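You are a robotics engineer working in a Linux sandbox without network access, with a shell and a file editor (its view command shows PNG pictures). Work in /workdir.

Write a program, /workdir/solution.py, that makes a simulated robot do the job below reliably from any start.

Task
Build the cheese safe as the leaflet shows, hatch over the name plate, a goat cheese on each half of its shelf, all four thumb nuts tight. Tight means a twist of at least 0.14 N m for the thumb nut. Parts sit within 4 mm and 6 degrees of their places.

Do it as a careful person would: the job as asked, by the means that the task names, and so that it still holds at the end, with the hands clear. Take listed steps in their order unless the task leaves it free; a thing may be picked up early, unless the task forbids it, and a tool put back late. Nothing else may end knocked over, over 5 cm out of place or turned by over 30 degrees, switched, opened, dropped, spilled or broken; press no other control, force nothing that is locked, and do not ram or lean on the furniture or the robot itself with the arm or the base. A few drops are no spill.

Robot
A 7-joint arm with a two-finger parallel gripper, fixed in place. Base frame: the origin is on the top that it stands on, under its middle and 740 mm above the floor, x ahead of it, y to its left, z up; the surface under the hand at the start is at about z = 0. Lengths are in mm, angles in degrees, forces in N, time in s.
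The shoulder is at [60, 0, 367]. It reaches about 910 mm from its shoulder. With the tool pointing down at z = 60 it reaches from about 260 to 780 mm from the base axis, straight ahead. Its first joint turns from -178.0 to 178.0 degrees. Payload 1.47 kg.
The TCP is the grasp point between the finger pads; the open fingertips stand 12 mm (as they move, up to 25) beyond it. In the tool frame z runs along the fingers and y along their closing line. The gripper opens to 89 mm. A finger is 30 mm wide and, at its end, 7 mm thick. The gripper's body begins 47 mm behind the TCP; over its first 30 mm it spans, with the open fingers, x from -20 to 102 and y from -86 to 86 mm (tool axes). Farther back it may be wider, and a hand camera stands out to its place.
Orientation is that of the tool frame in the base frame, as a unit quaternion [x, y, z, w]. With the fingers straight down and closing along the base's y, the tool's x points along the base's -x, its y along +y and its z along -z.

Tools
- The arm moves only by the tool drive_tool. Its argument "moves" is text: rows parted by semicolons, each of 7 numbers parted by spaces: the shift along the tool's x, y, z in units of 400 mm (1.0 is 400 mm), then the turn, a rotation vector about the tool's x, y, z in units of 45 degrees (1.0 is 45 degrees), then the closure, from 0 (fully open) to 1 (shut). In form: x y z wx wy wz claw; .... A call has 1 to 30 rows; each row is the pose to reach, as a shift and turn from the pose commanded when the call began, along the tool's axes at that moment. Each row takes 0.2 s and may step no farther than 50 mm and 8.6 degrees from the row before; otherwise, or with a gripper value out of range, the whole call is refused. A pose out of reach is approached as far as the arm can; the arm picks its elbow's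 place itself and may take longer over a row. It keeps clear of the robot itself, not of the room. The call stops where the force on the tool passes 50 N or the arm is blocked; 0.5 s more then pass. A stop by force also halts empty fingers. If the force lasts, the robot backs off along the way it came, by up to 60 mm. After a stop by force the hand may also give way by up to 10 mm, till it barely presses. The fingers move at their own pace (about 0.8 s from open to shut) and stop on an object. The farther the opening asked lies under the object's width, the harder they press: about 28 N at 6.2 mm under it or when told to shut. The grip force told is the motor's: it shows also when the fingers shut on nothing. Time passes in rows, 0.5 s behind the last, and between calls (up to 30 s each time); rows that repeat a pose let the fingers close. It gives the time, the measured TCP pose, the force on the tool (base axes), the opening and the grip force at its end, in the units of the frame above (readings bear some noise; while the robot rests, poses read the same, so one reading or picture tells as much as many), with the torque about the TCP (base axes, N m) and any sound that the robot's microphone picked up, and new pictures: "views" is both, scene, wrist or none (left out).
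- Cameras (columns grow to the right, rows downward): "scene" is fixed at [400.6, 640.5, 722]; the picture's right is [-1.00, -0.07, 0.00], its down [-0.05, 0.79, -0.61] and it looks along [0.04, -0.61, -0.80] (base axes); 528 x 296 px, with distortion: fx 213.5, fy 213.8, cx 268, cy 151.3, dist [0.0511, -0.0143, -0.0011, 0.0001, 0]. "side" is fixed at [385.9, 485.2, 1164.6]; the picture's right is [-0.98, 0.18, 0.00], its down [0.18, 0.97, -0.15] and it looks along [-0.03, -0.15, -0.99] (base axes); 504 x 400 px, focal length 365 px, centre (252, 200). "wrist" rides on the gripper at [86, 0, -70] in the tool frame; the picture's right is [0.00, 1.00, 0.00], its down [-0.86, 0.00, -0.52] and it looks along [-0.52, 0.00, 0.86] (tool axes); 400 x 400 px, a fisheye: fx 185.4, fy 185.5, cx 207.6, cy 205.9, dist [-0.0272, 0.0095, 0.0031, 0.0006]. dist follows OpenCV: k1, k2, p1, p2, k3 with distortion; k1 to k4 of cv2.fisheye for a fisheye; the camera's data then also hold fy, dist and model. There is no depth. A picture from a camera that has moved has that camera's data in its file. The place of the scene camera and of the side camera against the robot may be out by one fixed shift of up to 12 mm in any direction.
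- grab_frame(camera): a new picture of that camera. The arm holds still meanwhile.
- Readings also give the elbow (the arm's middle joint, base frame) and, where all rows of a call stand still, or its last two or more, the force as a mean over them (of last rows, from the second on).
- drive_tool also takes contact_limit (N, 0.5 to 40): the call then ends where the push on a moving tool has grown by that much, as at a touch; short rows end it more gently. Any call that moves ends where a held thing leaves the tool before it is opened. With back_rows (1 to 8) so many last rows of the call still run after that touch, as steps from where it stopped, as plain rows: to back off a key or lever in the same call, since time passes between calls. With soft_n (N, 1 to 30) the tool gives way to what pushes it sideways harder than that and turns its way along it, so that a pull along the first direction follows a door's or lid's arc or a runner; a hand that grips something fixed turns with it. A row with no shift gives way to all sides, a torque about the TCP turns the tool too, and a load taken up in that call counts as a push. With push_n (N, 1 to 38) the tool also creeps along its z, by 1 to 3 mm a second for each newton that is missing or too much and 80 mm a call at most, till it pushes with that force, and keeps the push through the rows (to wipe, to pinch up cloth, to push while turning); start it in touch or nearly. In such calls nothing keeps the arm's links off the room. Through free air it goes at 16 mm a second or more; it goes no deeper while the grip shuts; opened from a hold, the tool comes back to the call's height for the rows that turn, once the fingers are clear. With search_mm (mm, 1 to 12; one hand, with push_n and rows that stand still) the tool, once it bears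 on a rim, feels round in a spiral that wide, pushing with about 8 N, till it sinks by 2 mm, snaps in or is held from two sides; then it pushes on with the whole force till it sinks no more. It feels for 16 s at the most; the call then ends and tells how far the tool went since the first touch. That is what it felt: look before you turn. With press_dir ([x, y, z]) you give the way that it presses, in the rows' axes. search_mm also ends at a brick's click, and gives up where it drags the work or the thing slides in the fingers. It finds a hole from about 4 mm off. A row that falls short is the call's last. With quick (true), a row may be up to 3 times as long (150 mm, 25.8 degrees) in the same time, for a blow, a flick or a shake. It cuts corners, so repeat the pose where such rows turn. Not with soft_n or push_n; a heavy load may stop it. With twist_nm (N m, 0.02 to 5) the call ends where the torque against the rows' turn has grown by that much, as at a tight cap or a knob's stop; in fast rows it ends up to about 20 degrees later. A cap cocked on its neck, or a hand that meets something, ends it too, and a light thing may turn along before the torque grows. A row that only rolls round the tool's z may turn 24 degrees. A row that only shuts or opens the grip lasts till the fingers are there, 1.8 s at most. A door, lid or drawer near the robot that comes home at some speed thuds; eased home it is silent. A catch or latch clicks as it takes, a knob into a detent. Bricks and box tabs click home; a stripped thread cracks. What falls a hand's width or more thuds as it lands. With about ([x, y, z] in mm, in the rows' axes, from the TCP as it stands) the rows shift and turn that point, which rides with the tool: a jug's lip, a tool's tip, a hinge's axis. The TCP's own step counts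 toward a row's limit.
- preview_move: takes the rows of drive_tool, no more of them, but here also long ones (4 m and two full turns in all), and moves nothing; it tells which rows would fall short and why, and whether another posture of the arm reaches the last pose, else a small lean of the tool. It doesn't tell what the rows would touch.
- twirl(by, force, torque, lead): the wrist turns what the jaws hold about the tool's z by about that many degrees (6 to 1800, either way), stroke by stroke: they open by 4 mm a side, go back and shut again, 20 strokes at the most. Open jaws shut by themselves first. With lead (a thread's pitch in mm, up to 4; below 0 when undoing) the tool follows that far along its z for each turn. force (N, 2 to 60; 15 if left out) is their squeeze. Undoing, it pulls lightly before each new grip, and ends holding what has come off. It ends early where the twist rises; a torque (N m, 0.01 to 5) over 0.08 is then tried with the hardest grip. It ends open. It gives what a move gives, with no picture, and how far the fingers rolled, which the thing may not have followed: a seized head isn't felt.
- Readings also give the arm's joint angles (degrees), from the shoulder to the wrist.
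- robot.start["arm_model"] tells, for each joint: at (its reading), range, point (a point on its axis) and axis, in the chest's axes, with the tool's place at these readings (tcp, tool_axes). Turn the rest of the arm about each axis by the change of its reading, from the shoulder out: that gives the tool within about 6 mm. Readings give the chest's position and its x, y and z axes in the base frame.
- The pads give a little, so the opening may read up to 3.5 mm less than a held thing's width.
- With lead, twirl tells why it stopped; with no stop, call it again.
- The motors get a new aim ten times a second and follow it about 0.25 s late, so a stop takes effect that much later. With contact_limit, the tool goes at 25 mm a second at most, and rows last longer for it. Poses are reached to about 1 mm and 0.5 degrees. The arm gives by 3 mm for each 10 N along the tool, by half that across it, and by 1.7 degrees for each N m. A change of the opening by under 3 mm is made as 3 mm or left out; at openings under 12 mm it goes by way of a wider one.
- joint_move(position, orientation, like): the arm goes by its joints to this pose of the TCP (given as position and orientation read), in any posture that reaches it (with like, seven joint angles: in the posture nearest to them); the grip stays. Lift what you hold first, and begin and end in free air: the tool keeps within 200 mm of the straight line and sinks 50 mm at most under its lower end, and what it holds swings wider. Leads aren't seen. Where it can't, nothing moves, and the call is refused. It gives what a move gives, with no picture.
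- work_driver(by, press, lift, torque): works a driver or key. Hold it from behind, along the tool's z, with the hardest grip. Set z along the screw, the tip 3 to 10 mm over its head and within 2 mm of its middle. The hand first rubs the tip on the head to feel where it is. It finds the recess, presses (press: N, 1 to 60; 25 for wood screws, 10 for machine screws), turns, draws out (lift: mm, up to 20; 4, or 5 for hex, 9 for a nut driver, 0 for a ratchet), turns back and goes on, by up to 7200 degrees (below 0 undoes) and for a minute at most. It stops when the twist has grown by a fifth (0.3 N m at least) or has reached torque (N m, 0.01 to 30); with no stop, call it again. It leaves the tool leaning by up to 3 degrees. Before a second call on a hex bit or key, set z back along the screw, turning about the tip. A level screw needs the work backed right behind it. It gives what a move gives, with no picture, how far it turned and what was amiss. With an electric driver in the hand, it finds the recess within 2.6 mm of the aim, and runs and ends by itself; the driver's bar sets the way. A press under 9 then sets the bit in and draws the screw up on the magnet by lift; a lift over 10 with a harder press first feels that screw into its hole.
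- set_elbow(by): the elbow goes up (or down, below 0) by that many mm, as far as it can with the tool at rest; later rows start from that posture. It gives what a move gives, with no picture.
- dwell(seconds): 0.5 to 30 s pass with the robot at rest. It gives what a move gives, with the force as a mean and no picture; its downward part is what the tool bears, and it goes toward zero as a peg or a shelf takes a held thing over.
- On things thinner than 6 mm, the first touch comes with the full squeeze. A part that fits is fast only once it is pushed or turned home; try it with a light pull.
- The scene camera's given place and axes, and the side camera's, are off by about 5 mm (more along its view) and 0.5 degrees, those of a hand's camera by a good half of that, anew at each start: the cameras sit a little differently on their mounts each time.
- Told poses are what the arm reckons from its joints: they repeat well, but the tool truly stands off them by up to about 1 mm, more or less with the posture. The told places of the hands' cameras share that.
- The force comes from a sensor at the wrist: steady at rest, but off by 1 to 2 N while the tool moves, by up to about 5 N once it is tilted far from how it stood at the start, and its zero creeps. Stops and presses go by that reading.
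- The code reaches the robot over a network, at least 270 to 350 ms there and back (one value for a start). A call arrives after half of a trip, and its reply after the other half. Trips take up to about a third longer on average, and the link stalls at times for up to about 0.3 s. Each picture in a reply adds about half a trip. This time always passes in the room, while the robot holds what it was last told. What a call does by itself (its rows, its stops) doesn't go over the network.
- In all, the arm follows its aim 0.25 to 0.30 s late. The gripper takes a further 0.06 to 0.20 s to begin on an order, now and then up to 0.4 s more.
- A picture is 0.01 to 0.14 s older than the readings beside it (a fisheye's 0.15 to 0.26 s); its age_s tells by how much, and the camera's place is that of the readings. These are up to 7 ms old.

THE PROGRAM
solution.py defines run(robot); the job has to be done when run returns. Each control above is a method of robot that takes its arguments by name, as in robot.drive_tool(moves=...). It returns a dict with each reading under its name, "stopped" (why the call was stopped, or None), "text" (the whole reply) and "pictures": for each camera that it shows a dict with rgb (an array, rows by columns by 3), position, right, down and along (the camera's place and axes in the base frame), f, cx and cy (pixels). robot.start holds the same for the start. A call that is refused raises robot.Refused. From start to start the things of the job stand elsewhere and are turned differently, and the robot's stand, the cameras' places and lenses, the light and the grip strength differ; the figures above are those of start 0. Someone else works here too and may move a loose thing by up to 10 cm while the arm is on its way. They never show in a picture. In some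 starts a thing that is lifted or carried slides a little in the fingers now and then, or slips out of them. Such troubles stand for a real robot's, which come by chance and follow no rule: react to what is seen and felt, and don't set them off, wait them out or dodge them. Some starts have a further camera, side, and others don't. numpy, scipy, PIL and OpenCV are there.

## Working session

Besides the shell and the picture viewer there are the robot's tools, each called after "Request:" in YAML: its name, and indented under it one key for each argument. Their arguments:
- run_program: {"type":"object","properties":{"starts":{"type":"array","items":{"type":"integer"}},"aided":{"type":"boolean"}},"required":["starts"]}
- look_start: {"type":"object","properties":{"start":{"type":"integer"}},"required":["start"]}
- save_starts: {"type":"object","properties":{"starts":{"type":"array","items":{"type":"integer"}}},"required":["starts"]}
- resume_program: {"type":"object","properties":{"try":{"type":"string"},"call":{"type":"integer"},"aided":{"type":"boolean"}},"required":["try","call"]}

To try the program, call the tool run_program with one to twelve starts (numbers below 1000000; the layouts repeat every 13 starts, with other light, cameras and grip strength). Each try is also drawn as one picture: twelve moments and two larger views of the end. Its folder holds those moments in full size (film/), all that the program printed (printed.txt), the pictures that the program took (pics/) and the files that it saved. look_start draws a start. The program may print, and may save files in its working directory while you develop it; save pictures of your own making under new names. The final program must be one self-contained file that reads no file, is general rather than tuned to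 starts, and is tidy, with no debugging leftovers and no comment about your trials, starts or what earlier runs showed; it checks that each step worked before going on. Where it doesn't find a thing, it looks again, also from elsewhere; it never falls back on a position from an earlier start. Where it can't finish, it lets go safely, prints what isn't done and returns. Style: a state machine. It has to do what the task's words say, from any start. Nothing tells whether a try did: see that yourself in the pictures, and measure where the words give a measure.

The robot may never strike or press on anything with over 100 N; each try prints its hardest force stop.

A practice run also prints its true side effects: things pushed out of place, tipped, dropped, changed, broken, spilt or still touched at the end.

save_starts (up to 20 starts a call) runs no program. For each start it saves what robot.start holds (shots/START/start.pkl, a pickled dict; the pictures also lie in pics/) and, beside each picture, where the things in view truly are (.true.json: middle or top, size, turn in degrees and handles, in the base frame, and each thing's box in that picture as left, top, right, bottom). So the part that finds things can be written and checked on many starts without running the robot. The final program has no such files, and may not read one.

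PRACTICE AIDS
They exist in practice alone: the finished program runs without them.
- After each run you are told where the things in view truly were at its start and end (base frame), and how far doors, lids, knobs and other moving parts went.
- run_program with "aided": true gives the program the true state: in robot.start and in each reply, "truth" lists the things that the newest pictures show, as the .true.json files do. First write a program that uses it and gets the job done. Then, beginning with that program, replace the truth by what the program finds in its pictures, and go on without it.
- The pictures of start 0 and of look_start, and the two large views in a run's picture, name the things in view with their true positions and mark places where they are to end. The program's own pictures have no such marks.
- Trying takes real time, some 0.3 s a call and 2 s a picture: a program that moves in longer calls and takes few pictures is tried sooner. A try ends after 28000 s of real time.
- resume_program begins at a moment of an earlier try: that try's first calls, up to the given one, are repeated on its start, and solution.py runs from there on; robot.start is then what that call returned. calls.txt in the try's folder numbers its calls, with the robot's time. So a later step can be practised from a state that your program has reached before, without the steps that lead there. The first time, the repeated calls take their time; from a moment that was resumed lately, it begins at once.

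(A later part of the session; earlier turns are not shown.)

```bash
cd /workdir; cat src/d_vision.py
```

```text
# ---------------------------------------------------------------- pictures

CAMERA = pose(np.array([[0, 1, 0], [-0.8566, 0, -0.516], [-0.516, 0, 0.8566]]).T, (86.4, 0, -70))
# redness and its spread, yellowness and its spread, least brightness against the table
COLOURS = {'wood': (0.1, 0.05, 0.2, 0.09, 0), 'slate': (-0.02, 0.03, -0.01, 0.05, 0), 'green': (-0.06, 0.04, 0.09, 0.07, 0),
           'cheese': (0.02, 0.035, 0.085, 0.04, 0.8), 'paper': (0, 0.03, 0, 0.05, 0.8), 'brass': (0.12, 0.12, 0.65, 0.3, 0)}
EDGE_BIAS = 0.2  # pixels by which light and bevels shift a whole edge


class View:
    """A picture of the wrist camera. `mount` is shared by all views: the camera's true pose against its told one."""

    def __init__(self, picture, opening, mount):
        self.told = pose(Rotation.from_matrix(np.array([picture[k] for k in ('right', 'down', 'along')]).T).as_matrix(),
                         picture['position'])
        self.focal = np.array([picture['f'], picture.get('fy', picture['f'])])
        self.centre = np.array([picture['cx'], picture['cy']])
        self.lens = np.array(picture['dist'], float)
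        self.mount, self.opening = mount, opening
        self.tool = self.told @ inverse(CAMERA)
        rgb = picture['rgb'].astype(np.float32)
        h, w = rgb.shape[:2]
        white = np.median(rgb[int(0.87 * h):int(0.95 * h), int(0.4 * w):int(0.6 * w)].reshape(-1, 3), axis=0)
        self.rgb = rgb * (white.mean() / np.maximum(white, 1)).astype(np.float32)
        self.mask()
        grey = self.rgb.mean(2)
        grain = np.abs(grey - cv2.GaussianBlur(grey, (0, 0), 1.2))[self.usable]
        self.light = float(np.percentile(grey[self.usable], 70))
        self.grain = max(0.5, 1.5 * float(np.median(grain)))

    def yellow(self):
        """How yellow each pixel is: about 0.15 for cheese, 0.4 for wood and 0.7 for brass, whose glints are filled in."""
        _, green, blue = cv2.GaussianBlur(self.rgb, (0, 0), 0.6).transpose(2, 0, 1)
        return cv2.morphologyEx((green - blue) / (green + 8), cv2.MORPH_CLOSE, np.ones((3, 3), np.uint8))

    def likeness(self, colour):
        """How like the named colour each pixel is, from 0 to 1."""
        red, green, blue = cv2.GaussianBlur(self.rgb, (0, 0), 0.7).transpose(2, 0, 1) + 2
        warm, warm_spread, yellow, yellow_spread, least_light = COLOURS[colour]
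        away = (((red - green) / (red + green) - warm) / warm_spread) ** 2 + (((green - blue) / (green + blue) - yellow) / yellow_spread) ** 2
        return np.clip(8 * (green / self.light - least_light), 0, 1) / (1 + away ** 2)

    @property
    def pose(self):
        return self.told @ self.mount

    @property
    def eye(self):
        return self.pose[:3, 3]

    def mask(self):
        """Marks where the picture shows the room: inside the lens's circle and not the hand."""
        mask = np.zeros(self.rgb.shape[:2], np.uint8)
        cv2.circle(mask, (int(round(self.centre[0])), int(round(self.centre[1]))), int(1.09 * self.focal[0]), 1, -1)
        for solid in hand_outline(self.opening):
            hull = cv2.convexHull(self.project(apply(self.tool, solid)).astype(np.float32))
            cv2.fillConvexPoly(mask, np.round(hull * 8).astype(np.int32), 0, shift=3)
        self.usable = cv2.erode(mask, np.ones((5, 5), np.uint8), borderValue=0).astype(bool)

    def _stretch(self, theta):
        t = theta * theta
        return 1 + t * (self.lens[0] + t * (self.lens[1] + t * (self.lens[2] + t * self.lens[3])))

    def pixels(self, local):
        """Pixels of points given in the camera's frame."""
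        r = np.hypot(local[..., 0], local[..., 1]) + 1e-9
        theta = np.minimum(np.arctan2(r, local[..., 2]), 1.6)
        return local[..., :2] * (theta * self._stretch(theta) / r)[..., None] * self.focal + self.centre

    def project(self, points):
        return self.pixels(apply(inverse(self.pose), points))

    def rays(self, pixels):
        xy = (np.asarray(pixels, float) - self.centre) / self.focal
        r = np.linalg.norm(xy, axis=-1, keepdims=True) + 1e-9
        theta = r
        for _ in range(6):
            theta = r / self._stretch(theta)
        return np.concatenate([xy / r * np.sin(theta), np.cos(theta)], -1) @ self.pose[:3, :3].T

    def on_level(self, pixels, z):
        rays = self.rays(pixels)
        return self.eye + rays * ((z - self.eye[2]) / np.minimum(rays[..., 2:], -1e-3))

    def shows(self, pixels):
        h, w = self.usable.shape
        return self.usable[np.clip(np.round(pixels[..., 1]), 0, h - 1).astype(int),
                           np.clip(np.round(pixels[..., 0]), 0, w - 1).astype(int)]

    def sample(self, pixels, image=None):
        """Values of the picture (or of an image made from it) at the pixels."""
        image = self.rgb if image is None else image
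        grid = np.asarray(pixels, np.float32).reshape(-1, 2)
        n, width = len(grid), 1024
        grid = np.pad(grid, ((0, -n % width if n else width), (0, 0))).reshape(-1, width, 2)
        values = cv2.remap(image, grid, None, cv2.INTER_LINEAR, borderMode=cv2.BORDER_REPLICATE)
        return values.reshape((-1,) + image.shape[2:])[:n].reshape(pixels.shape[:-1] + image.shape[2:])

    def open_to(self, points, things):
        """Which points none of the things hides."""
        seen = np.ones(len(points), bool)
        for thing in things:
            back = inverse(thing.pose)
            eye, local = apply(back, self.eye), apply(back, points)
            ray = local - eye
            along = np.clip(((thing.shape.middle - eye) * ray).sum(1) / (ray * ray).sum(1), 0, 1)
            near = seen & (np.linalg.norm(eye + ray * along[:, None] - thing.shape.middle, axis=1) < thing.shape.radius)
            if near.any():
                seen[near] = ~thing.shape.hides(eye, local[near])
        return seen


def hand_outline(opening):
    """Convex solids, in the tool's frame, that cover what the wrist camera sees of the hand."""
    half, tip = opening / 2, fingertip(opening)
    solids = [list(itertools.product((-20, 27), (-56, 56), (-120, -46)))]
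    for side in (1, -1):
        solids.append([(x, side * (half + y), tip - z) for x in (-15, 15.5)
                       for y, z in ((0, 0), (6, 0), (9.5, 8), (15, 14), (15, 44), (0, 44))])
        solids.append([(x, side * y, z) for x in (-14, 14.5)
                       for y, z in ((half + 17, tip - 38), (half - 1, tip - 42), (half / 2 - 2, -50),
                                    (54 + 0.4 * opening, -38 - 0.25 * opening), (50, -75))])
    return [np.array(solid, float) for solid in solids]


def fingertip(opening):
    """How far the fingertips stand beyond the TCP at this opening."""
    return np.interp(opening, (0, 15, 30, 48, 70, 89), (25, 24.8, 23.8, 21.6, 17.3, 12))


class Thing:
    """A shape at a pose. `carrier` is the thing that it sits in, if any."""

    def __init__(self, shape, T, carrier=None):
        self.shape, self.pose, self.carrier = shape, T, carrier

    @property
    def middle(self):
        return apply(self.pose, self.shape.middle)

    @property
    def skin(self):
        return apply(self.pose, self.shape.skin)

    def distance(self, points):
        return self.shape.distance(apply(inverse(self.pose), points))

    def gap(self, other):
        """The room between two things, below zero where they run into one another."""
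        between = np.linalg.norm(self.middle - other.middle) - self.shape.radius - other.shape.radius
        return between if between > 60 else min(self.distance(other.skin).min(), other.distance(self.skin).min())


class Match:
    """The edges of a thing's model, each paired with the likeliest edge across it in one view."""

    def __init__(self, thing, view, reach, others=()):
        shape, T = thing.shape, thing.pose
        eye = apply(inverse(T), view.eye)
        local = shape.edges(eye)
        world = apply(T, local)
        pixels = view.project(world)
        index = np.flatnonzero(view.shows(pixels))
        index = index[~shape.hides(eye, local[index])]
        index = index[view.open_to(world[index], [other for other in others if other is not thing])]
        along = view.project(world[index] + shape.tangents[index] @ T[:3, :3].T * 0.1) - pixels[index]
        span = np.linalg.norm(along, axis=1) * 10 * shape.spans[index]
        inside = shape.inner_side(eye, local[index], shape.tangents[index]) if shape.tint else np.ones(len(index))
        keep = (span > 0.8) & (inside != 0)
        index, along, span, inside = index[keep], unit(along[keep]), span[keep], inside[keep]
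        self.view, self.index, self.local, self.pixels = view, index, local[index], pixels[index]
        self.normal = along[:, ::-1] * (1, -1) * inside[:, None]
        self.count, self.share = len(index), np.minimum(span, 5) / 5
        if not self.count:
            self.offset = self.weight = self.strength = np.zeros(0)
            return
        self._search(shape.tint, along, span, reach)
        ids = shape.ids[index]
        gap = self.pixels[None] - self.pixels[:, None]
        across = np.abs((gap * self.normal[:, None]).sum(2))
        crowded = ((np.abs((gap * along[:, None]).sum(2)) < np.maximum(span, 2)[None] * 0.6)
                   & (np.abs(along @ along.T) > 0.9) & (ids[None] != ids[:, None]))
        doubt = (crowded * across * np.exp(-0.5 * (across / 1.6) ** 2)).max(1)
        self.weight = self.share * (self.strength > 0) / (0.2 ** 2 + (0.9 / np.maximum(self.strength, 1)) ** 2 + doubt ** 2)
        self.weight /= 1 + EDGE_BIAS ** 2 * np.bincount(ids, self.weight)[ids]

    def _search(self, tint, along, span, reach):
        view = self.view
        steps = np.arange(-math.ceil(2 * reach) - 3, math.ceil(2 * reach) + 4) * 0.5
        spread = np.clip(span / 2, 0.6, 2.5)[:, None] * np.linspace(-1, 1, 5)
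        grid = (self.pixels[:, None, None] + self.normal[:, None, None] * steps[:, None, None]
                + along[:, None, None] * spread[:, None, :, None])
        if tint:
            strip = tint * view.sample(grid, view.yellow).mean(2)
            slope = np.maximum(strip[:, 3:] - strip[:, :-3], 0) / 1.5
            strength = slope / (0.012 + 0.003 * view.grain)
        else:
            strip = view.sample(grid).mean(2)
            slope = np.linalg.norm(strip[:, 3:] - strip[:, :-3], axis=2) / 1.5
            strength = slope / (0.7 * view.grain + 0.008 * (strip[:, 3:] + strip[:, :-3]).mean(2))
        before, middle, after, strength, steps = slope[:, :-2], slope[:, 1:-1], slope[:, 2:], strength[:, 1:-1], steps[1:-4] + 0.75
        peaks = (middle >= before) & (middle > after) & view.shows(self.pixels[:, None] + self.normal[:, None] * steps[:, None])
        merit = peaks * np.sqrt(np.minimum(strength, 12)) * (strength > 1) * np.exp(-0.5 * (steps / (0.6 * reach)) ** 2)
        best = np.arange(self.count), merit.argmax(1)
        bend = np.minimum(before[best] - 2 * middle[best] + after[best], -1e-6)
        self.offset = steps[best[1]] + np.clip(0.25 * (before[best] - after[best]) / bend, -0.25, 0.25)
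        self.strength = np.where(merit[best] > 0, strength[best], 0)

    def agreement(self, tolerance=0.8):
        """Summed over the visible edges: how well a clear edge of the picture lies on each."""
        return float((self.share * np.clip(self.strength / 2 - 0.5, 0, 1) * np.exp(-0.5 * (self.offset / tolerance) ** 2)).sum())

    def rates(self, T, seat=LEVEL):
        """Errors in pixels with the thing at T @ seat, and how they change with a twist of T and with one of the camera."""
        to_camera, local = inverse(self.view.pose) @ T, apply(seat, self.local)
        point = apply(to_camera, local)
        pixels = self.view.pixels(point)
        rate = np.stack([((self.view.pixels(point + 0.01 * axis) - pixels) * self.normal).sum(1) * 100 for axis in np.eye(3)], 1)
        own = rate @ to_camera[:3, :3]
        error = self.offset - ((pixels - self.pixels) * self.normal).sum(1)
        return error, np.c_[own, np.cross(local, own)], -np.c_[rate, np.cross(point, rate)]


def stiffness(T, shifts, turns, axes=None):
    """Information matrix for a twist of the pose T, from its play along and about `axes` (the room's, if left out)."""
    R = T[:3, :3] if axes is None else axes[:3, :3].T @ T[:3, :3]
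    info = np.zeros((6, 6))
    info[:3, :3] = R.T @ np.diag(1 / np.square(shifts)) @ R
    info[3:, 3:] = R.T @ np.diag(1 / np.square(np.radians(turns))) @ R
    return info


ON_TABLE = ((30, 30, 0.4), (0.1, 0.1, 20))
SEATED = ((1.5, 1, 0.5), (1, 0.3, 1))


def fit(thing, views, others=(), reaches=(4, 3, 2, 1.5), play=ON_TABLE, axes=None):
    """Moves a thing, with those of the others that it carries, onto its edges in the views. Returns their support."""
    prior, info = thing.pose, stiffness(thing.pose, *play, axes)
    seats = [(part, inverse(thing.pose) @ part.pose) for part in with_riders(thing, others)]
    for reach in reaches:
        matches = [(match, seat) for part, seat in seats for view in views if (match := Match(part, view, reach, others)).count]
        for scale in (0.6, 0.4, 0.3):
            A, b = info.copy(), -info @ untwist(inverse(prior) @ thing.pose)
            for match, seat in matches:
                error, rate, _ = match.rates(thing.pose, seat)
                weight = match.weight / (1 + (error / (scale * reach)) ** 2) ** 2
                A += rate.T @ (rate * weight[:, None])
                b += rate.T @ (weight * error)
            thing.pose = thing.pose @ twist(np.linalg.solve(A, b))
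        for part, seat in seats:
            part.pose = thing.pose @ seat
    return support(thing, views, others)


def with_riders(thing, others):
    return [thing] + [other for other in others if other.carrier is thing]


def support(thing, views, others=(), tolerance=0.8):
    """The share of a thing's visible edges that the views bear out."""
    matches = [Match(part, view, 1.5 * tolerance + 0.3, others) for part in with_riders(thing, others) for view in views]
    return sum(m.agreement(tolerance) for m in matches) / (sum(m.share.sum() for m in matches) + 4)


def open_hand_shape():
    """The edges of the fully open hand that the wrist camera sees."""
    s = Shape('open hand', 2)
    for a, b, step in (((-13.54, 44.26, 8), (-13.53, 44.15, -22), 2), ((-11, 44.55, 10.28), (9.99, 44.46, 10.15), 2),
                       ((14.52, 47.81, 10.83), (14.55, 51.21, 10.85), 1), ((16.04, 51.26, 9.52), (16.24, 51.24, -2.48), 2),
                       ((12.27, 55.12, -7.94), (12.04, 55.37, -24.93), 2), ((25.34, 2, -47.46), (24.94, 28, -47.59), 2),
                       ((25.04, 47.46, -56), (24.65, 48.71, -62.93), 1), ((25.38, 37.15, -48.62), (24.71, 43.83, -51), 1)):
        for side in (1, -1):
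            s.line(np.multiply(a, (1, side, 1)), np.multiply(b, (1, side, 1)), step)
    return s


def calibrate(views, things=()):
    """Fits the camera's mount to the open hand, which stands still in all views, and to things that rest on the table."""
    mount, steady = views[0].mount, copy.copy(views[0])
    steady.rgb, steady.usable, steady.grain = np.mean([view.rgb for view in views], 0), np.ones_like(steady.usable), 1.0
    hand = Thing(open_hand_shape(), steady.tool)

    def agreement(guess, tolerance):
        mount[:] = guess
        return Match(hand, steady, tolerance + 1).agreement(tolerance)

    def refined(guess):
        mount[:] = guess
        for reach in (3, 3, 2, 2, 1.5, 1.5, 1.5):
            adjust_mount(hand, steady, views, things, reach)
        return mount.copy()

    guesses = [mount.copy()]
    if not things:
        offsets = itertools.product(np.arange(-4.5, 5, 1.5), np.arange(-6, 7, 1.5), np.arange(-14, 15, 2))
        guesses = sorted((shift(*offset) for offset in offsets), key=lambda guess: -agreement(guess, 1.5))[:16]
    mount[:] = max(map(refined, guesses), key=lambda guess: agreement(guess, 0.4))
    for view in views:
        view.mask()


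def adjust_mount(hand, steady, views, things, reach):
    """One step of the joint fit of the mount and the things' poses."""
    mount, play, n = steady.mount, np.r_[2, 2, 5, np.radians([0.3] * 3)], 6 + 6 * len(things)
    A, b = np.zeros((n, n)), np.zeros(n)
    A[:6, :6], b[:6] = np.diag(1 / play ** 2), -untwist(mount) / play ** 2
    sightings = [(hand, steady, np.arange(6), 1)]
    for i, thing in enumerate(things):
        own, info = np.arange(6) + 6 + 6 * i, stiffness(thing.pose, (30, 30, 1), (0.25, 0.25, 20))
        A[np.ix_(own, own)] += info
        b[own] -= info @ untwist(inverse(flat(*thing.pose[:2, 3], bearing(thing.pose[:3, 0]))) @ thing.pose)
        sightings += [(thing, view, np.r_[0:6, own], 0.05) for view in nearest_views(views, thing.middle, 8)]
    for thing, view, unknowns, trust in sightings:
        match = Match(thing, view, reach, () if thing is hand else things)
        if match.count:
            error, rate, camera_rate = match.rates(thing.pose)
            J = np.c_[camera_rate, rate][:, :len(unknowns)]
            weight = trust * match.weight / (1 + (error / (0.45 * reach)) ** 2) ** 2
            A[np.ix_(unknowns, unknowns)] += J.T @ (J * weight[:, None])
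            b[unknowns] += J.T @ (weight * error)
    step = np.linalg.solve(A, b).reshape(-1, 6)
    mount[:] = mount @ twist(step[0])
    for thing, change in zip(things, step[1:]):
        thing.pose = thing.pose @ twist(change)
```

```bash
cd /workdir; cat src/e_find.py src/f_arm.py
```

```text
# ---------------------------------------------------------------- finding things

class Maps:
    """Maps of level planes: the edges and colours on which the views agree there, in a square round `centre`."""

    def __init__(self, views, centre, half, step):
        self.views, self.step, self.size = views, step, 8 * math.ceil(half / step / 4)
        self.origin = np.asarray(centre[:2], float) - (self.size - 1) / 2 * step
        self.edges, self.colours = functools.cache(self._edges), functools.cache(self._colours)

    def _fused(self, z, images, feature=lambda plane: plane):
        coarse = (np.arange(self.size // 8) * 8 + 3.5) * self.step
        points = np.stack(np.broadcast_arrays(self.origin[0] + coarse, self.origin[1] + coarse[:, None], z), -1)
        fused, total = 0, 0.02
        for view, image in zip(self.views, images):
            pixels = cv2.resize(view.project(points).astype(np.float32), (self.size,) * 2)
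            nearness = (300 / np.linalg.norm(points - view.eye, axis=-1)) ** 4 * (view.eye[2] > z + 30)
            weight = cv2.resize(nearness.astype(np.float32), (self.size,) * 2)
            weight *= cv2.remap(view.usable.view(np.uint8), pixels, None, cv2.INTER_NEAREST)
            fused, total = fused + weight * feature(cv2.remap(image, pixels, None, cv2.INTER_LINEAR)), total + weight
        return fused / total

    def _edges(self, z):
        """The edges at the height z as a complex map with doubled angles, split into its two parts."""
        def slope(plane):
            plane = cv2.GaussianBlur(plane, (0, 0), 0.8)
            across = cv2.Sobel(plane, -1, 1, 0) + 1j * cv2.Sobel(plane, -1, 0, 1)
            return across / np.hypot(np.abs(across), np.float32(0.2))
        edge = self._fused(z, (np.log(view.rgb[..., 0] + view.rgb[..., 1] + 40) for view in self.views), slope) ** 2
        return [cv2.GaussianBlur(np.ascontiguousarray(part), (0, 0), 0.8) for part in (edge.real, edge.imag)]

    def _colours(self, colour, z):
        return self._fused(z, (view.likeness(colour) for view in self.views))

    def colour_at(self, colour, z, points):
        cells = ((np.asarray(points)[..., :2] - self.origin) / self.step).reshape(-1, 2)
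        return ndimage.map_coordinates(self.colours(colour, z), cells.T[::-1], order=1).reshape(np.shape(points)[:-1])

    def _terms(self, shape, rest, heights):
        """The shape as a sum of shifted maps: for each its place, a key for the map, a weight and the edge's normal."""
        terms = []
        for point, tangent, span in zip(apply(rest, shape.points), shape.tangents @ rest[:3, :3].T, shape.spans):
            z = min(heights, key=lambda height: abs(height - point[2]))
            if abs(z - point[2]) < 4 and abs(tangent[2]) < 0.3:
                terms.append([complex(*point[:2]), z, span, complex(-tangent[1], tangent[0])])
        length = sum(term[2] for term in terms)
        for term in terms:
            term[2] /= length
        for points, sign in ((shape.painted, 1), (shape.unpainted, -1)):
            terms += [[complex(x, y), round(z), 0.6 * sign / len(points), None] for x, y, z in apply(rest, points)]
        return terms

    def peaks(self, shape, rest, heights, count, period=360.0):
        """The likeliest poses `flat(x, y, yaw) @ rest` of a shape, going by its colour and its edges at these heights."""
        terms, n = self._terms(shape, rest, heights), self.size
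        radius = max(abs(term[0]) for term in terms)
        pad = int(radius / self.step) + 2
        padded = functools.cache(lambda z, plain: [np.pad(part, pad) for part in
                                                   ([self.colours(shape.colour, z)] if plain else self.edges(z))])
        best, best_yaw = np.full((n, n), -1, np.float32), np.zeros((n, n), np.float32)
        for yaw in np.linspace(0, period, math.ceil(math.radians(period) * max(radius, 25) / (2.5 * self.step)), endpoint=False):
            spin, score = np.exp(1j * math.radians(yaw)), np.zeros((n, n), np.float32)
            for spot, z, weight, normal in terms:
                row, column = pad + round((spot * spin).imag / self.step), pad + round((spot * spin).real / self.step)
                doubled = 1 if normal is None else (normal * spin) ** 2
                for part, factor in zip(padded(z, normal is None), (doubled.real, doubled.imag)):
                    cv2.scaleAdd(part[row:row + n, column:column + n], factor * weight, score, score)
            best_yaw[score > best] = yaw
            best = np.maximum(best, score)
        rows, columns = np.nonzero(best == cv2.dilate(best, np.ones((2 * int(12 / self.step) + 1,) * 2, np.uint8)))
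        order = np.argsort(-best[rows, columns])[:count]
        return [(float(best[r, c]), Thing(shape, flat(*(self.origin + np.array([c, r]) * self.step), best_yaw[r, c]) @ rest))
                for r, c in zip(rows[order], columns[order])]


def nearest_views(views, point, count):
    """The views that show the point from nearest."""
    showing = [view for view in views if view.shows(view.project(point))]
    return sorted(showing, key=lambda view: np.linalg.norm(view.eye - point))[:count]


def lying(shape, height, tilt=90.0):
    """The pose of a thing on its side, its z axis along x, its middle at that height over the origin."""
    return shift(z=height) @ turn(Y, tilt) @ shift(*-shape.middle)


def upright(thing):
    return abs(thing.pose[2, 2]) > 0.8


def spot_shape(colour, inside, outside, z):
    s = Shape('spot', 1)
    s.paint(colour, oval(inside, inside, z, 6), oval(outside, outside, z))
    return s


# for each kind of thing: what to search with, how that rests, the heights of its edges, its period in yaw, and how the thing rests
SEARCHES = {
    BASE: [(BASE, LEVEL, [DECK], 180, LEVEL)],
    ROOF: [(ROOF, LEVEL, [10, 43], 360, LEVEL)],
    SHELF: [(SHELF, LEVEL, [8, 33], 360, LEVEL)],
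    RACK: [(FULL_RACK, LEVEL, [RACK_TOP, 72, 180], 360, LEVEL)],
    TRAY: [(TRAY, LEVEL, [TRAY_TOP], 180, LEVEL)],
    BOARD: [(BOARD, LEVEL, [8], 180, LEVEL)],
    LEAFLET: [(LEAFLET, LEANING_BACK, [5, 267], 360, LEVEL)],
    POST: [(PLAIN_POST, shift(z=3), [148], 90, LEVEL), (PLAIN_POST, lying(POST, 15), [30], 180, LEVEL),
           (PLAIN_POST, lying(POST, 32, 82), [38, 47, 56], 360, LEVEL)],
    CHEESE: [(spot_shape('cheese', 14, 38, 30), LEVEL, [], 1, shift(z=4))],
    NUT: [(spot_shape('brass', 4, 24, 12), LEVEL, [], 1, lying(NUT, 10))],
}


def variants(thing):
    """The poses that a coarse search cannot tell from the thing's."""
    shape, T = thing.shape, thing.pose
    if shape is POST:
        return [T @ turn(Z, a) for a in range(0, 360, 90)]
    if shape in (ROOF, SHELF):
        return [T, T @ turn(Z, 180)]
    if shape is NUT:
        x, y, z = thing.middle
        return [flat(x, y, yaw) @ lying(NUT, 10) for yaw in range(0, 360, 30)] + [flat(x, y, 0) @ lying(NUT, 14, a) for a in (0, 180)]
    return [T]


def settle(thing, views, others, reaches=(4, 3, 2, 1.5)):
    """Fits a thing that rests on the table or on something low, with the play that this leaves it."""
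    shape = thing.shape
    if shape is CHEESE:
        return fit(thing, views, others, reaches, ((20, 20, 4), (10, 10, 0.01)))
    if shape in (POST, NUT) and not upright(thing):
        turns = (2, 5, 20) if shape is POST else (0.01, 3, 20)
        return fit(thing, views, others, reaches, ((15, 15, 4 if shape is POST else 1.5), turns), flat(0, 0, bearing(thing.pose[:3, 2])))
    return fit(thing, views, others, reaches, ((20, 20, 2), (0.4, 0.4, 20)))


def search(shape, maps, others, count):
    """The likeliest things of a kind that the maps show where nothing else is, each with its score."""
    found = []
    for pattern, rest, heights, period, final in SEARCHES[shape]:
        clear = ((score, Thing(shape, peak.pose @ final)) for score, peak in maps.peaks(pattern, rest, heights, 400, period))
        clear = ((score, thing) for score, thing in clear
                 if all(other.distance(thing.middle) > 0 for other in others) and all(thing.gap(other) > -7.5 for other in others))
        found += itertools.islice(clear, count)
    return sorted(found, key=lambda pair: -pair[0])[:count]


# ---------------------------------------------------------------- the arm's kinematics and bulk

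class Kinematics:
    """The arm's chain of joints. Postures are rows of seven angles."""

    def __init__(self, start):
        model, axes, origin = start['arm_model'], np.array(start['chest axes'], float), np.array(start['chest position'], float)
        self.zero = np.array(model['at'], float)
        self.low, self.high = np.array(model['range'], float).T
        self.low[3] = 24
        self.points, self.axes = np.array(model['point']) @ axes + origin, unit(np.array(model['axis']) @ axes)
        self.tool = pose(Rotation.from_matrix((np.array(model['tool_axes']) @ axes).T).as_matrix(), np.array(model['tcp']) @ axes + origin)
        self.cross = np.cross(np.eye(3), self.axes[:, None])
        self.shoulder = self.points[1]

    def chain(self, postures):
        """For each posture the tool's pose, and a point and the axis of each joint."""
        angles = np.radians(np.atleast_2d(postures) - self.zero)[:, :, None, None]
        turns = np.eye(3) + np.sin(angles) * self.cross + (1 - np.cos(angles)) * (self.cross @ self.cross)
        n = len(angles)
        R, t, points, axes = np.tile(np.eye(3), (n, 1, 1)), np.zeros((n, 3)), [], []
        for i in range(7):
            points.append(R @ self.points[i] + t)
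            axes.append(R @ self.axes[i])
            R = R @ turns[:, i]
            t = points[-1] - R @ self.points[i]
        tools = np.tile(np.eye(4), (n, 1, 1))
        tools[:, :3, :3], tools[:, :3, 3] = R, t
        return tools @ self.tool, np.stack(points, 1), np.stack(axes, 1)

    def solve(self, targets, seeds, rounds=32, tidy=True):
        """Postures that reach the targets, from the seeds on, and whether they do so well inside the joints' ranges."""
        q = np.array(np.atleast_2d(seeds), float)
        targets, swivel = np.broadcast_to(targets, (len(q), 4, 4)), q[:, 2].copy()
        for left in range(rounds, -1, -1):
            tools, points, axes = self.chain(q)
            error = np.c_[(targets - tools)[:, :3, 3] / 300,
                          Rotation.from_matrix(targets[:, :3, :3] @ tools[:, :3, :3].transpose(0, 2, 1)).as_rotvec()]
            if not left or (not tidy and np.abs(error).max() < 2e-4):
                break
            J = np.concatenate([np.cross(axes, tools[:, None, :3, 3] - points) / 300, axes], 2)
            back = J @ np.linalg.inv(J.transpose(0, 2, 1) @ J + 1e-4 * np.eye(6))
            step = (back @ error[..., None])[..., 0]
            if tidy and left > 6:
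                wish = np.radians(np.clip(self.low + 20 - q, 0, None) - np.clip(q - self.high + 20, 0, None))
                wish[:, 2] += 0.15 * np.radians(swivel - q[:, 2])
                step += wish - (back @ (wish[:, None] @ J).transpose(0, 2, 1))[..., 0]
            q = np.clip(q + np.degrees(step * np.minimum(1, 0.4 / (np.abs(step).max(1, keepdims=True) + 1e-9))), self.low, self.high)
        return q, (np.abs(error).max(1) < 2e-3) & (np.minimum(q - self.low, self.high - q).min(1) > 6)

    def postures(self, target):
        """Postures with the elbow up that reach the target, the plainest first."""
        wrist = target[:3, 3] - 240 * target[:3, 2] - self.shoulder
        seeds = [[bearing(wrist) - swivel / 2, 10, swivel, 100, roll, 70, spin]
                 for swivel, roll in ((0, 0), (0, -80), (0, 80), (-50, 0), (50, 0)) for spin in (-120, 0, 120)]
        options, good = self.solve(target, seeds)
        kept = []
        for option in sorted(options[good & (np.abs(options[:, 2]) < 80)], key=self.strain):
            if all(np.abs(option - other).max() > 25 for other in kept):
                kept.append(option)
        return kept

    def strain(self, q):
        """How awkward a posture is: twisted, near a joint's end or with the wrist straight."""
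        room = np.minimum(q - self.low, self.high - q)
        return abs(q[2]) / 40 + abs(q[4]) / 120 + np.clip(1 - room / 25, 0, None).sum() + max(0, 1 - abs(q[5]) / 25)

    def balls(self, postures):
        """Centres of balls that cover the upper arm, forearm and wrist (radii: ARM_RADII), and the tool's poses."""
        tools, points, axes = self.chain(postures)
        shoulder, upper, elbow, wrist, flange = (points[:, i] for i in (1, 2, 3, 5, 6))
        centres = [shoulder + (upper - shoulder) * share for share in (0.5, 0.8)] + [elbow]
        centres += [wrist - axes[:, 4] * back for back in (290, 240, 190)]
        centres += [wrist - axes[:, 4] * back + axes[:, 5] * aside for back, aside in FOREARM]
        centres += [flange - axes[:, 6] * back for back in (20, 60, 100)]
        return np.stack(centres, 1), tools


SHOULDER = (60, 0, 367)
FOREARM = ((140, 0), (95, 25), (95, -25), (50, 35), (50, -35), (0, 40), (0, -40))
ARM_RADII = np.array([70, 70, 80, 55, 52, 52, 55, 48, 48, 48, 48, 50, 50, 48, 48, 52], float)


@functools.cache
def hand_shape(opening):
    s, half, tip = Shape('hand', 9), opening / 2, fingertip(opening)
    s.box(-26, 27, -52, 52, -75, -47)
    s.box(-35, 35, -52, 52, -160, -75)
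    s.box(-55, -30, -18, 18, -120, -85)
    s.box(35, 82, -8, 8, -125, -90)
    s.box(70, 113, -16, 16, -105, -60)
    for side in (1, -1):
        for inner, outer, back, front in ((half, half + 7.5, tip - 10, tip), (half, half + 14.5, tip - 44, tip - 8),
                                          (half / 2, half + 21, -60, tip - 40), (20, 53 + 0.4 * opening, -80, -31 - 0.25 * opening)):
            s.box(-15.5, 15.5, side * inner, side * outer, back, front)
    s.finish()
    s.corners = np.array([corner for box in s.boxes for corner in itertools.product(*box.T)])
    return s


def stand_shape():
    """The robot's plate, foot and the pole behind it."""
    s = Shape('stand', 9)
    s.box(-135, 140, -130, 210, 70, 100)
    s.cylinder(60, 0, 72, 100, 300)
    s.cylinder(-100, 170, 46, 100, 115)
    s.cylinder(-100, 170, 27, 100, 700)
    return s.finish()


STAND = Thing(stand_shape(), np.eye(4))
```

```bash
cd /workdir; cat src/g_plan.py src/h_robot.py
```

```text
# ---------------------------------------------------------------- planning

FAR = 60.0         # room beyond this is not measured
LEAST_ROOM = 2.5   # round the hand on straight moves
ARM_ROOM = 12.0    # round the arm on straight moves
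SWING_ROOM = 28.0  # round everything on swings
CRUISE = 205.0     # the height at which straight moves end and swings begin, where the arm can reach it
BACK_OFF = 40.0    # how far the open hand stands behind a grasp
SWEEP = np.array([750, 750, 500, 600, 350, 350, 150])  # the farthest that anything moves for a radian of each joint

# the tool's pose in a thing's frame, the width that the jaws close on, their opening on the way there, and its drawbacks
Grasp = namedtuple('Grasp', 'shape tool width opening cost')
# tool poses from a grasp out into free air, with the posture at the last of them
Way = namedtuple('Way', 'tools posture cost')
# the ways to a thing's place with the open hand and with the thing
Access = namedtuple('Access', 'grasp place empty loaded cost')
# taking a thing and putting it down at a goal
Plan = namedtuple('Plan', 'pick put goal cost')


def load_at(tool, grasp):
    return Thing(grasp.shape, tool @ inverse(grasp.tool))


class Obstacles:
    """A cloud of points on the things that a move has to keep clear of."""

    def __init__(self, things):
        self.points = np.vstack([thing.skin for thing in (STAND, *things)])
        self.tree = cKDTree(self.points)

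    def room(self, thing):
        shape, local = thing.shape, apply(inverse(thing.pose), self.points)
        return shape.distance(local[((local > shape.low - FAR) & (local < shape.high + FAR)).all(1)]).min(initial=FAR)

    def hand_room(self, tool, opening):
        return min(self.room(hand_at(tool, opening)), lowest(tool, opening))

    def arm_room(self, balls, tool, opening, grasp=None):
        """Room round the arm, and between its upper part and the hand or its load."""
        room = (np.minimum(self.tree.query(balls)[0], balls[:, 2]) - ARM_RADII).min()
        upper, radii = np.vstack([balls[:3], SHOULDER]), np.r_[ARM_RADII[:3], 100]
        for part in [hand_at(tool, opening)] + ([load_at(tool, grasp)] if grasp else []):
            room = min(room, (part.distance(upper) - radii).min())
        return room


def hand_at(tool, opening):
    return Thing(hand_shape(round(opening)), tool)


def lowest(tool, opening, grasp=None):
    """The height of the lowest point of the hand and its load."""
    height = apply(tool, hand_shape(round(opening)).corners)[:, 2].min()
    return min(height, load_at(tool, grasp).skin[:, 2].min()) if grasp else height


class Planner:
    def __init__(self, kinematics):
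        self.arm = kinematics

    def access(self, grasp, place, things):
        """Plans taking a thing from a pose or putting it there; None if the hand or the arm has no room for that."""
        tool = place @ grasp.tool
        back = [tool @ shift(z=-BACK_OFF * share) for share in (0, 0.33, 0.67, 1)]
        if tool[2, 2] > 0.1 or any(things.hand_room(T, grasp.opening) < LEAST_ROOM for T in back):
            return None
        lift = self._lift(tool, grasp, things)
        for posture in self.arm.postures(tool) if lift else ():
            empty = self.leave(posture, back, things, grasp.opening, left=Thing(grasp.shape, place))
            loaded = empty and self.leave(posture, lift, things, grasp.width, grasp)
            if loaded:
                return Access(grasp, place, empty, loaded, self.arm.strain(posture) + max(empty.cost, loaded.cost))
        return None

    @staticmethod
    def _lift(tool, grasp, things):
        """Tool poses straight up until the load is free of what it sits in; None if something is over it."""
        tools, allowed = [tool], min(things.room(load_at(tool, grasp)), 3) - 2
        while len(tools) < 12:
            tools.append(shift(z=20) @ tools[-1])
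            room = things.room(load_at(tools[-1], grasp))
            if room < allowed or things.hand_room(tools[-1], grasp.width) < LEAST_ROOM:
                return None
            if room > 8:
                return tools
        return None

    def leave(self, posture, first, things, opening, grasp=None, left=None):
        """A way that begins with the given tool poses and goes on into free air, past the thing that was `left`."""
        outward = unit((first[-1][:3, 3] - SHOULDER) * (1, 1, 0))
        for detour, direction in enumerate((Z, Z + 0.6 * outward, Z - 0.6 * outward, -first[-1][:3, 2], Z + 1.5 * outward)):
            tools = first + [shift(*unit(direction) * 20 * i) @ first[-1] for i in range(1, 15)]
            postures, good = self.arm.solve(np.array(tools), np.tile(posture, (len(tools), 1)), 25, tidy=False)
            good[1:] &= np.abs(np.diff(postures, axis=0)).max(1) < 15
            way, tightest, arm_tightest = None, FAR, FAR
            for i, (tool, balls) in enumerate(zip(tools, self.arm.balls(postures)[0])):
                room = things.hand_room(tool, opening)
                if i >= len(first) - 1:
                    room = min(room, things.room(load_at(tool, grasp)) if grasp else FAR,
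                               hand_at(tool, opening).distance(left.skin).min() if left else FAR)
                tightest, arm_tightest = min(tightest, room), min(arm_tightest, things.arm_room(balls, tool, opening, grasp))
                if not good[i] or tightest < LEAST_ROOM or arm_tightest < ARM_ROOM:
                    break
                if i >= len(first) - 1 and room > 0.6 * SWING_ROOM:
                    short = max(0, CRUISE - lowest(tool, opening, grasp)) + 3 * max(0, SWING_ROOM + 4 - room)
                    cost = 0.3 * detour + short / 100 + 3 * max(0, 1 - tightest / 8) + 2 * max(0, 1 - arm_tightest / 35)
                    way = Way(tools[:i + 1], postures[i], cost)
                    if not short:
                        break
            if way or i < len(first):
                return way
        return None

    def room(self, posture, things, opening, grasp=None, floor=0.0):
        """The least room round the arm, the hand and its load, with nothing allowed below `floor`."""
        (balls,), (tool,) = self.arm.balls(posture)
        return min(things.hand_room(tool, opening), things.arm_room(balls, tool, opening, grasp) + 8,
                   things.room(load_at(tool, grasp)) if grasp else FAR, lowest(tool, opening, grasp) - floor)

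    def swing(self, start, goal, things, opening, grasp=None):
        """Postures from one to the other, between which the joints may turn evenly (two random trees that meet)."""
        floor = min(lowest(tool, opening, grasp) for tool in self.arm.chain([start, goal])[0]) - 2 * SWING_ROOM
        room = functools.partial(self.room, things=things, opening=opening, grasp=grasp, floor=max(floor, 0))
        ends = [(q, room(q) - 3) for q in (start, goal)]

        def length(a, b):
            return np.abs(np.radians(b - a)) @ SWEEP + 1

        def advance(a, b):
            """The farthest posture on the way from a to b that is reached freely."""
            gone, last = 0, a
            while gone < length(a, b):
                q = a + (b - a) * gone / length(a, b)
                spare = room(q) - min(SWING_ROOM, *(free + 0.06 * length(q, end) for end, free in ends))
                if spare < 0:
                    return last
                gone, last = gone + spare + 15, q
            return b

        trees, random = ([[start]], [[goal]]), np.random.default_rng(0)
        for attempt in range(700):
            own, other = trees if attempt % 2 == 0 else trees[::-1]
            spread = np.array([12, 10, 10, 12, 12, 15, 25]) * min(0.5 + attempt / 25, 3)
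            aim = own[0][0] + (other[0][0] - own[0][0]) * random.uniform() ** 2 + random.normal((0, -10, 0, 0, 0, 0, 0), spread)
            aim = np.clip(aim, self.arm.low + 8, self.arm.high - 8) if attempt else start
            path = min(own, key=lambda path: length(path[-1], aim))
            own.append(path + [advance(path[-1], aim)])
            joint = own[-1][-1]
            path = min(other, key=lambda path: length(path[-1], joint))
            other.append(path + [advance(path[-1], joint)])
            if other[-1][-1] is joint:
                path, short = trees[0][-1] + trees[1][-1][-2::-1], [start]
                while len(path) > 1:
                    path = path[next((i for i in range(len(path) - 1, 1, -1) if advance(path[0], path[i]) is path[i]), 1):]
                    short.append(path[0])
                return short
        raise Trouble('no free way for the arm')

    def viewpoint(self, target, things, opening, posture, least_height, eyes=()):
        """A posture near the given one in which the camera sees the target from close by, and from aside of `eyes`."""
        tiers = itertools.product((0, 20, -20, 40, -40, 60), (0, 50, 100, 170))
        for lean, farther in sorted(tiers, key=lambda tier: abs(tier[0]) * 2 + tier[1]):
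            back = min(max(110, (least_height - target[2]) / math.cos(math.radians(lean))), 260) + farther
            tools = [downward(target, yaw, lean) @ shift(z=-back) for yaw in range(0, 360, 30)]
            tools = [tool for tool in tools if things.hand_room(tool, opening) > SWING_ROOM and lowest(tool, opening) > least_height - 40
                     and all(angle(apply(tool, CAMERA[:3, 3]) - target, eye - target) > 24 for eye in eyes)]
            options = [q for tool in tools for q in self.arm.postures(tool)[:2]]
            options.sort(key=lambda q: self.arm.strain(q) + np.abs(np.radians(q - posture)) @ SWEEP / 500)
            for option in options:
                if self.room(option, things, opening) > SWING_ROOM - 4:
                    return option
        return None

    def carry(self, thing, grasps, goals, things, patience=0.5, accept=lambda goal: True):
        """The best plan that takes the thing with one of the grasps and puts it at one of the goals."""
        best = None
        for grasp in sorted(grasps, key=lambda grasp: grasp.cost):
            if best and grasp.cost > best.cost - patience:
                break
            pick = self.access(grasp, thing.pose, things)
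            for goal in goals if pick else ():
                if best and grasp.cost + pick.cost > best.cost - patience:
                    break
                put = self.access(grasp, goal.place, things)
                if put and (not best or grasp.cost + pick.cost + put.cost < best.cost) and accept(goal):
                    best = Plan(pick, put, goal, grasp.cost + pick.cost + put.cost)
        return best


# ---------------------------------------------------------------- grasps

def grasps_from_above(shape, spots, yaws, leans, width, opening, cost=lambda tool: 0.0):
    tools = [(downward(spot, yaw, lean), lean) for spot in spots for yaw in yaws for lean in leans]
    return [Grasp(shape, tool, width, opening, abs(lean) / 15 + cost(tool)) for tool, lean in tools]


@functools.cache
def fitting_grasps(shape):
    """The grasps with which a part can be put in its place."""
    if shape is POST:
        return grasps_from_above(POST, [(0, 0, 135)], range(0, 360, 90), range(-30, 31, 10), 30, 48)
    if shape is NUT:
        return grasps_from_above(NUT, [(0, 0, 41)], range(0, 360, 30), [0], 20, 36)
    if shape is CHEESE:
        return grasps_from_above(CHEESE, [(0, 0, 25)], range(0, 360, 30), range(-20, 21, 10), 50, 64)
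    if shape is SHELF:
        return grasps_from_above(SHELF, [(0, y, 38) for y in (-20, 0, 20)], (90, -90), range(-50, 51, 10), 12, 28,
                                 lambda tool: abs(tool[1, 3]) / 30)
    if shape is ROOF:
        return grasps_from_above(ROOF, [(0, 0, 45)], (0, 180), range(-40, 41, 10), 14, 32)
    half, top = shape.high[0], shape.high[2]
    return grasps_from_above(shape, [(x * half, 0, top + 5) for x in (-0.4, -0.2, 0, 0.2, 0.4)], (0, 180), range(-24, 25, 12), 8, 22,
                             lambda tool: abs(tool[0, 3]) / 30 + (abs(apply(tool, CAMERA[:3, 3])[0]) < half + 12))


def moving_grasps(thing):
    """The grasps with which a thing can be taken as it rests, to be put down elsewhere or in another attitude."""
    shape, leans = thing.shape, (0, 20, -20, 35, -35, 45, -45, 55, -55, 70, -70)
    if shape is SHELF:
        return fitting_grasps(SHELF) + grasps_from_above(SHELF, [(0, 0, 33)], (0, 180), range(-50, 51, 10), 80, 89, lambda tool: 1)
    if shape in (LONG_SCREEN, SHORT_SCREEN):
        half, top = shape.high[0], shape.high[2]
        return fitting_grasps(shape) + [
            Grasp(shape, downward((side * (half - 4), 0, top - 4), yaw, side * lean * (1 if yaw else -1)), 8, 20, lean / 30)
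            for side in (1, -1) for yaw in (0, 180) for lean in (45, 55, 65, 75)]
    if shape not in (POST, NUT):
        return fitting_grasps(shape)
    if shape is POST and upright(thing):
        return grasps_from_above(POST, [(0, 0, 130)], range(0, 360, 90), leans, 30, 48)
    width = 2 * shape.high[0]
    if upright(thing):
        frame, spots = flat(*thing.middle[:2], 0, thing.middle[2]), [(0, 0, yaw, width, 16) for yaw in range(0, 360, 30)]
    else:
        axis = thing.pose[:3, 2]
        faces = [side * thing.pose[:3, i] for side in (1, -1) for i in (0, 1)] if shape is POST else [unit(Z - axis[2] * axis)]
        up = max(faces, key=lambda normal: normal[2])
        frame = pose(np.c_[axis, np.cross(up, axis), up], thing.middle)
        if shape is POST:
            spots = [(x, z, yaw, width, spare) for x in (-50, -25, 0, 25, 50) for yaw in (0, 180) for z, spare in ((-10, 16), (-10, 7), (10.8, 12))]
        else:
            spots = [(x, -6.8, yaw, width, 14) for x in (-1, 2) for yaw in (0, 180)] + [(0, -6.8, yaw, NUT_HEIGHT, 14) for yaw in (90, -90)]
    grasps = []
    for (x, z, yaw, across, spare), lean in itertools.product(spots, leans):
        tips = (x, 0, z + 15.5 * abs(math.sin(math.radians(lean))))
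        tool = inverse(thing.pose) @ frame @ downward(tips, yaw, lean) @ shift(z=-fingertip(across))
        if z <= 0 or not lean:
            grasps.append(Grasp(shape, tool, across, across + spare, abs(lean) / 60 + (across > width) + (spare < 10) + 3 * (z > 0)))
    return grasps


# ---------------------------------------------------------------- driving the robot

FULLY_OPEN = 88.9
GIVE = np.r_[0.15, 0.15, 0.3, np.radians([1.7] * 3)]  # how the tool gives, along its axes, for a N or a N m


class Arm:
    """The robot's controls in terms of poses. `tool` is the commanded pose, reckoned as the camera's told place is."""

    def __init__(self, robot):
        self.robot, self.kinematics = robot, Kinematics(robot.start)
        self.mount, self.bias = np.eye(4), np.eye(4)
        self._read(robot.start)
        self.tool, self.asked = self.reading, self.opening

    def _read(self, reply):
        self.reading = pose(Rotation.from_quat(reply['orientation']).as_matrix(), reply['position'])
        self.posture = np.array(reply['joint angles'], float)
        self.wrench = np.r_[reply['force'], reply['wrist_torque']]
        self.opening, self.squeeze, self.stopped = reply['opening'], reply['finger_force'], reply.get('stopped')

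    def _call(self, control, target=None, **arguments):
        """Runs a control that is to bring the tool to the target. Returns whether it did."""
        try:
            reply = control(**arguments)
        except self.robot.Refused as refusal:
            raise Trouble(f'a move was refused: {refusal}') from refusal
        self._read(reply)
        reached = self.reading @ self.bias
        arrived = target is not None and not self.stopped and all(np.less(apart(reached, target), (8, 4)))
        self.tool = target if arrived else reached
        return arrived

    def attempt(self, *targets, step=25.0, **options):
        """Moves the tool straight through the targets, in rows of `step` at most. Returns whether it got there."""
        rows, last = [], self.tool
        for target in targets:
            distance, turning = apart(last, target)
            n = max(1, math.ceil(distance / step - 0.01), math.ceil(turning / min(6, step)))
            rows += [blend(last, target, (i + 1) / n) for i in range(n)]
            last = target
        closure = np.clip(1 - self.asked / FULLY_OPEN, 0, 1)
        for batch in (rows[i:i + 30] for i in range(0, len(rows), 30)):
            twists = [untwist(inverse(self.tool) @ row) / np.repeat([400, math.pi / 4], 3) for row in batch]
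            moves = '; '.join(' '.join(f'{value:.6f}' for value in (*row, closure)) for row in twists)
            if not self._call(self.robot.drive_tool, batch[-1], moves=moves, **options):
                return False
        return True

    def move(self, *targets, **options):
        if not self.attempt(*targets, **options):
            raise Trouble(self.stopped or 'the arm fell short')

    def grip(self, opening):
        self.asked = opening
        self.move(self.tool)

    def swing(self, postures):
        """Turns the joints through the postures, in legs so short that the tool's path is the planned one."""
        for a, b in zip(postures, postures[1:]):
            for q in np.linspace(a, b, 1 + math.ceil((np.abs(b - a) / (45, 30, 45, 35, 60, 45, 120)).max()))[1:]:
                target = self.kinematics.chain(q)[0][0]
                if not self._call(self.robot.joint_move, target, position=target[:3, 3].tolist(), like=q.tolist(),
                                  orientation=Rotation.from_matrix(target[:3, :3]).as_quat().tolist()):
                    raise Trouble(self.stopped or 'the arm fell short')

    def twirl(self, **arguments):
        self._call(self.robot.twirl, **arguments)
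        self.asked = self.opening

    def look(self):
        view = View(self.robot.grab_frame(camera='wrist')['pictures']['wrist'], self.opening, self.mount)
        self.tool, self.bias = view.tool, inverse(self.reading) @ view.tool
        return view

    def deflection(self, wrench):
        """The twist by which the tool gives to a force and a torque, these in the room's axes."""
        return GIVE * (wrench.reshape(2, 3) @ self.tool[:3, :3]).ravel()


def lattice(pitches, reaches):
    """Offsets (x, y, yaw) on a grid with these pitches, nearest first, within an ellipsoid with these half axes."""
    axes = [np.arange(-int(reach / pitch), int(reach / pitch) + 1) * pitch for pitch, reach in zip(pitches, reaches)]
    spots = np.array(list(itertools.product(*axes)))
    away = np.linalg.norm(spots / np.maximum(reaches, 1e-6), axis=1)
    return [flat(*spots[i]) for i in np.argsort(away, kind='stable')[1:] if away[i] <= 1.01]


class Feeler:
    """Lowers a held part by touch. The part is told to be at `place @ offset @ part`, where `offset` is found on the way."""

    def __init__(self, arm, held, place):
        self.arm, self.held, self.place, self.zero = arm, held, place, arm.wrench
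        self.offset, self.part = LEVEL, inverse(place) @ arm.tool @ held

    @property
    def force(self):
        """The force on the part, in the axes of its place."""
        return (self.arm.wrench - self.zero)[:3] @ self.place[:3, :3]

    @property
    def height(self):
        """How high the part truly is over its place."""
        return (self.offset @ self.part)[2, 3] + GIVE[2] * self.force[2]

    def go(self, *parts, offset=None, **options):
        self.offset, self.part = self.offset if offset is None else offset, parts[-1]
        self.arm.move(*(self.place @ self.offset @ part @ inverse(self.held) for part in parts), **options)

    def relax(self):
        """Lets the offset follow the forces from the side."""
        wrench = (self.arm.wrench - self.zero) * (1, 1, 0, 1, 1, 1)
        wrench -= np.clip(wrench, *np.outer((-1, 1), np.repeat([0.3, 0.025], 3)))
        eased = self.arm.tool @ twist(self.arm.deflection(wrench))
        self.offset = inverse(self.place) @ eased @ self.held @ inverse(self.part)

    def lower(self, goal, step, touch, offsets=(), pivot=(0, 0, 0)):
        """Moves the part to `goal` step by step. Where it lands on something, tries the offsets. Returns whether it got there."""
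        start, corners = self.part, np.array([[-LONG, 0, 0], [LONG, 0, 0]])
        n = max(1, math.ceil(np.abs(apply(goal, corners) - apply(start, corners))[:, 2].max() / step))
        for i in range(1, n + 1):
            self.relax()
            self.go(blend(start, goal, i / n), step=max(step / 2, 2))
            if self.force[2] > touch and not self._search(offsets, pivot, touch):
                return False
        return True

    def _search(self, offsets, pivot, touch):
        landed, origin, lift = self.part, self.offset, shift(z=0.5 * self.force[2] + 0.8)
        deeper = shift(z=min(0, 0.3 * (self.force[2] - touch) - 0.45)) @ landed
        for offset in offsets:
            here, there = inverse(about(pivot, offset) @ origin) @ self.offset, about(pivot, offset) @ origin
            self.go(here @ lift @ landed, here @ lift @ landed, lift @ landed, lift @ landed, deeper, offset=there)
            if self.force[2] < 0.8 * touch:
                return True
        return False

    def nudge(self, direction, farthest, touch, back):
        """Shifts the part sideways till it bears on something, then back by `back`."""
        for _ in range(math.ceil(farthest / 0.7)):
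            self.go(self.part, offset=shift(*0.7 * direction) @ self.offset)
            if -self.force @ direction > touch:
                break
        self.relax()
        self.go(self.part, offset=shift(*-back * direction) @ self.offset)

    def unload(self):
        self.relax()
        self.go(shift(z=GIVE[2] * max(self.force[2] - 0.5, 0)) @ self.part)
```

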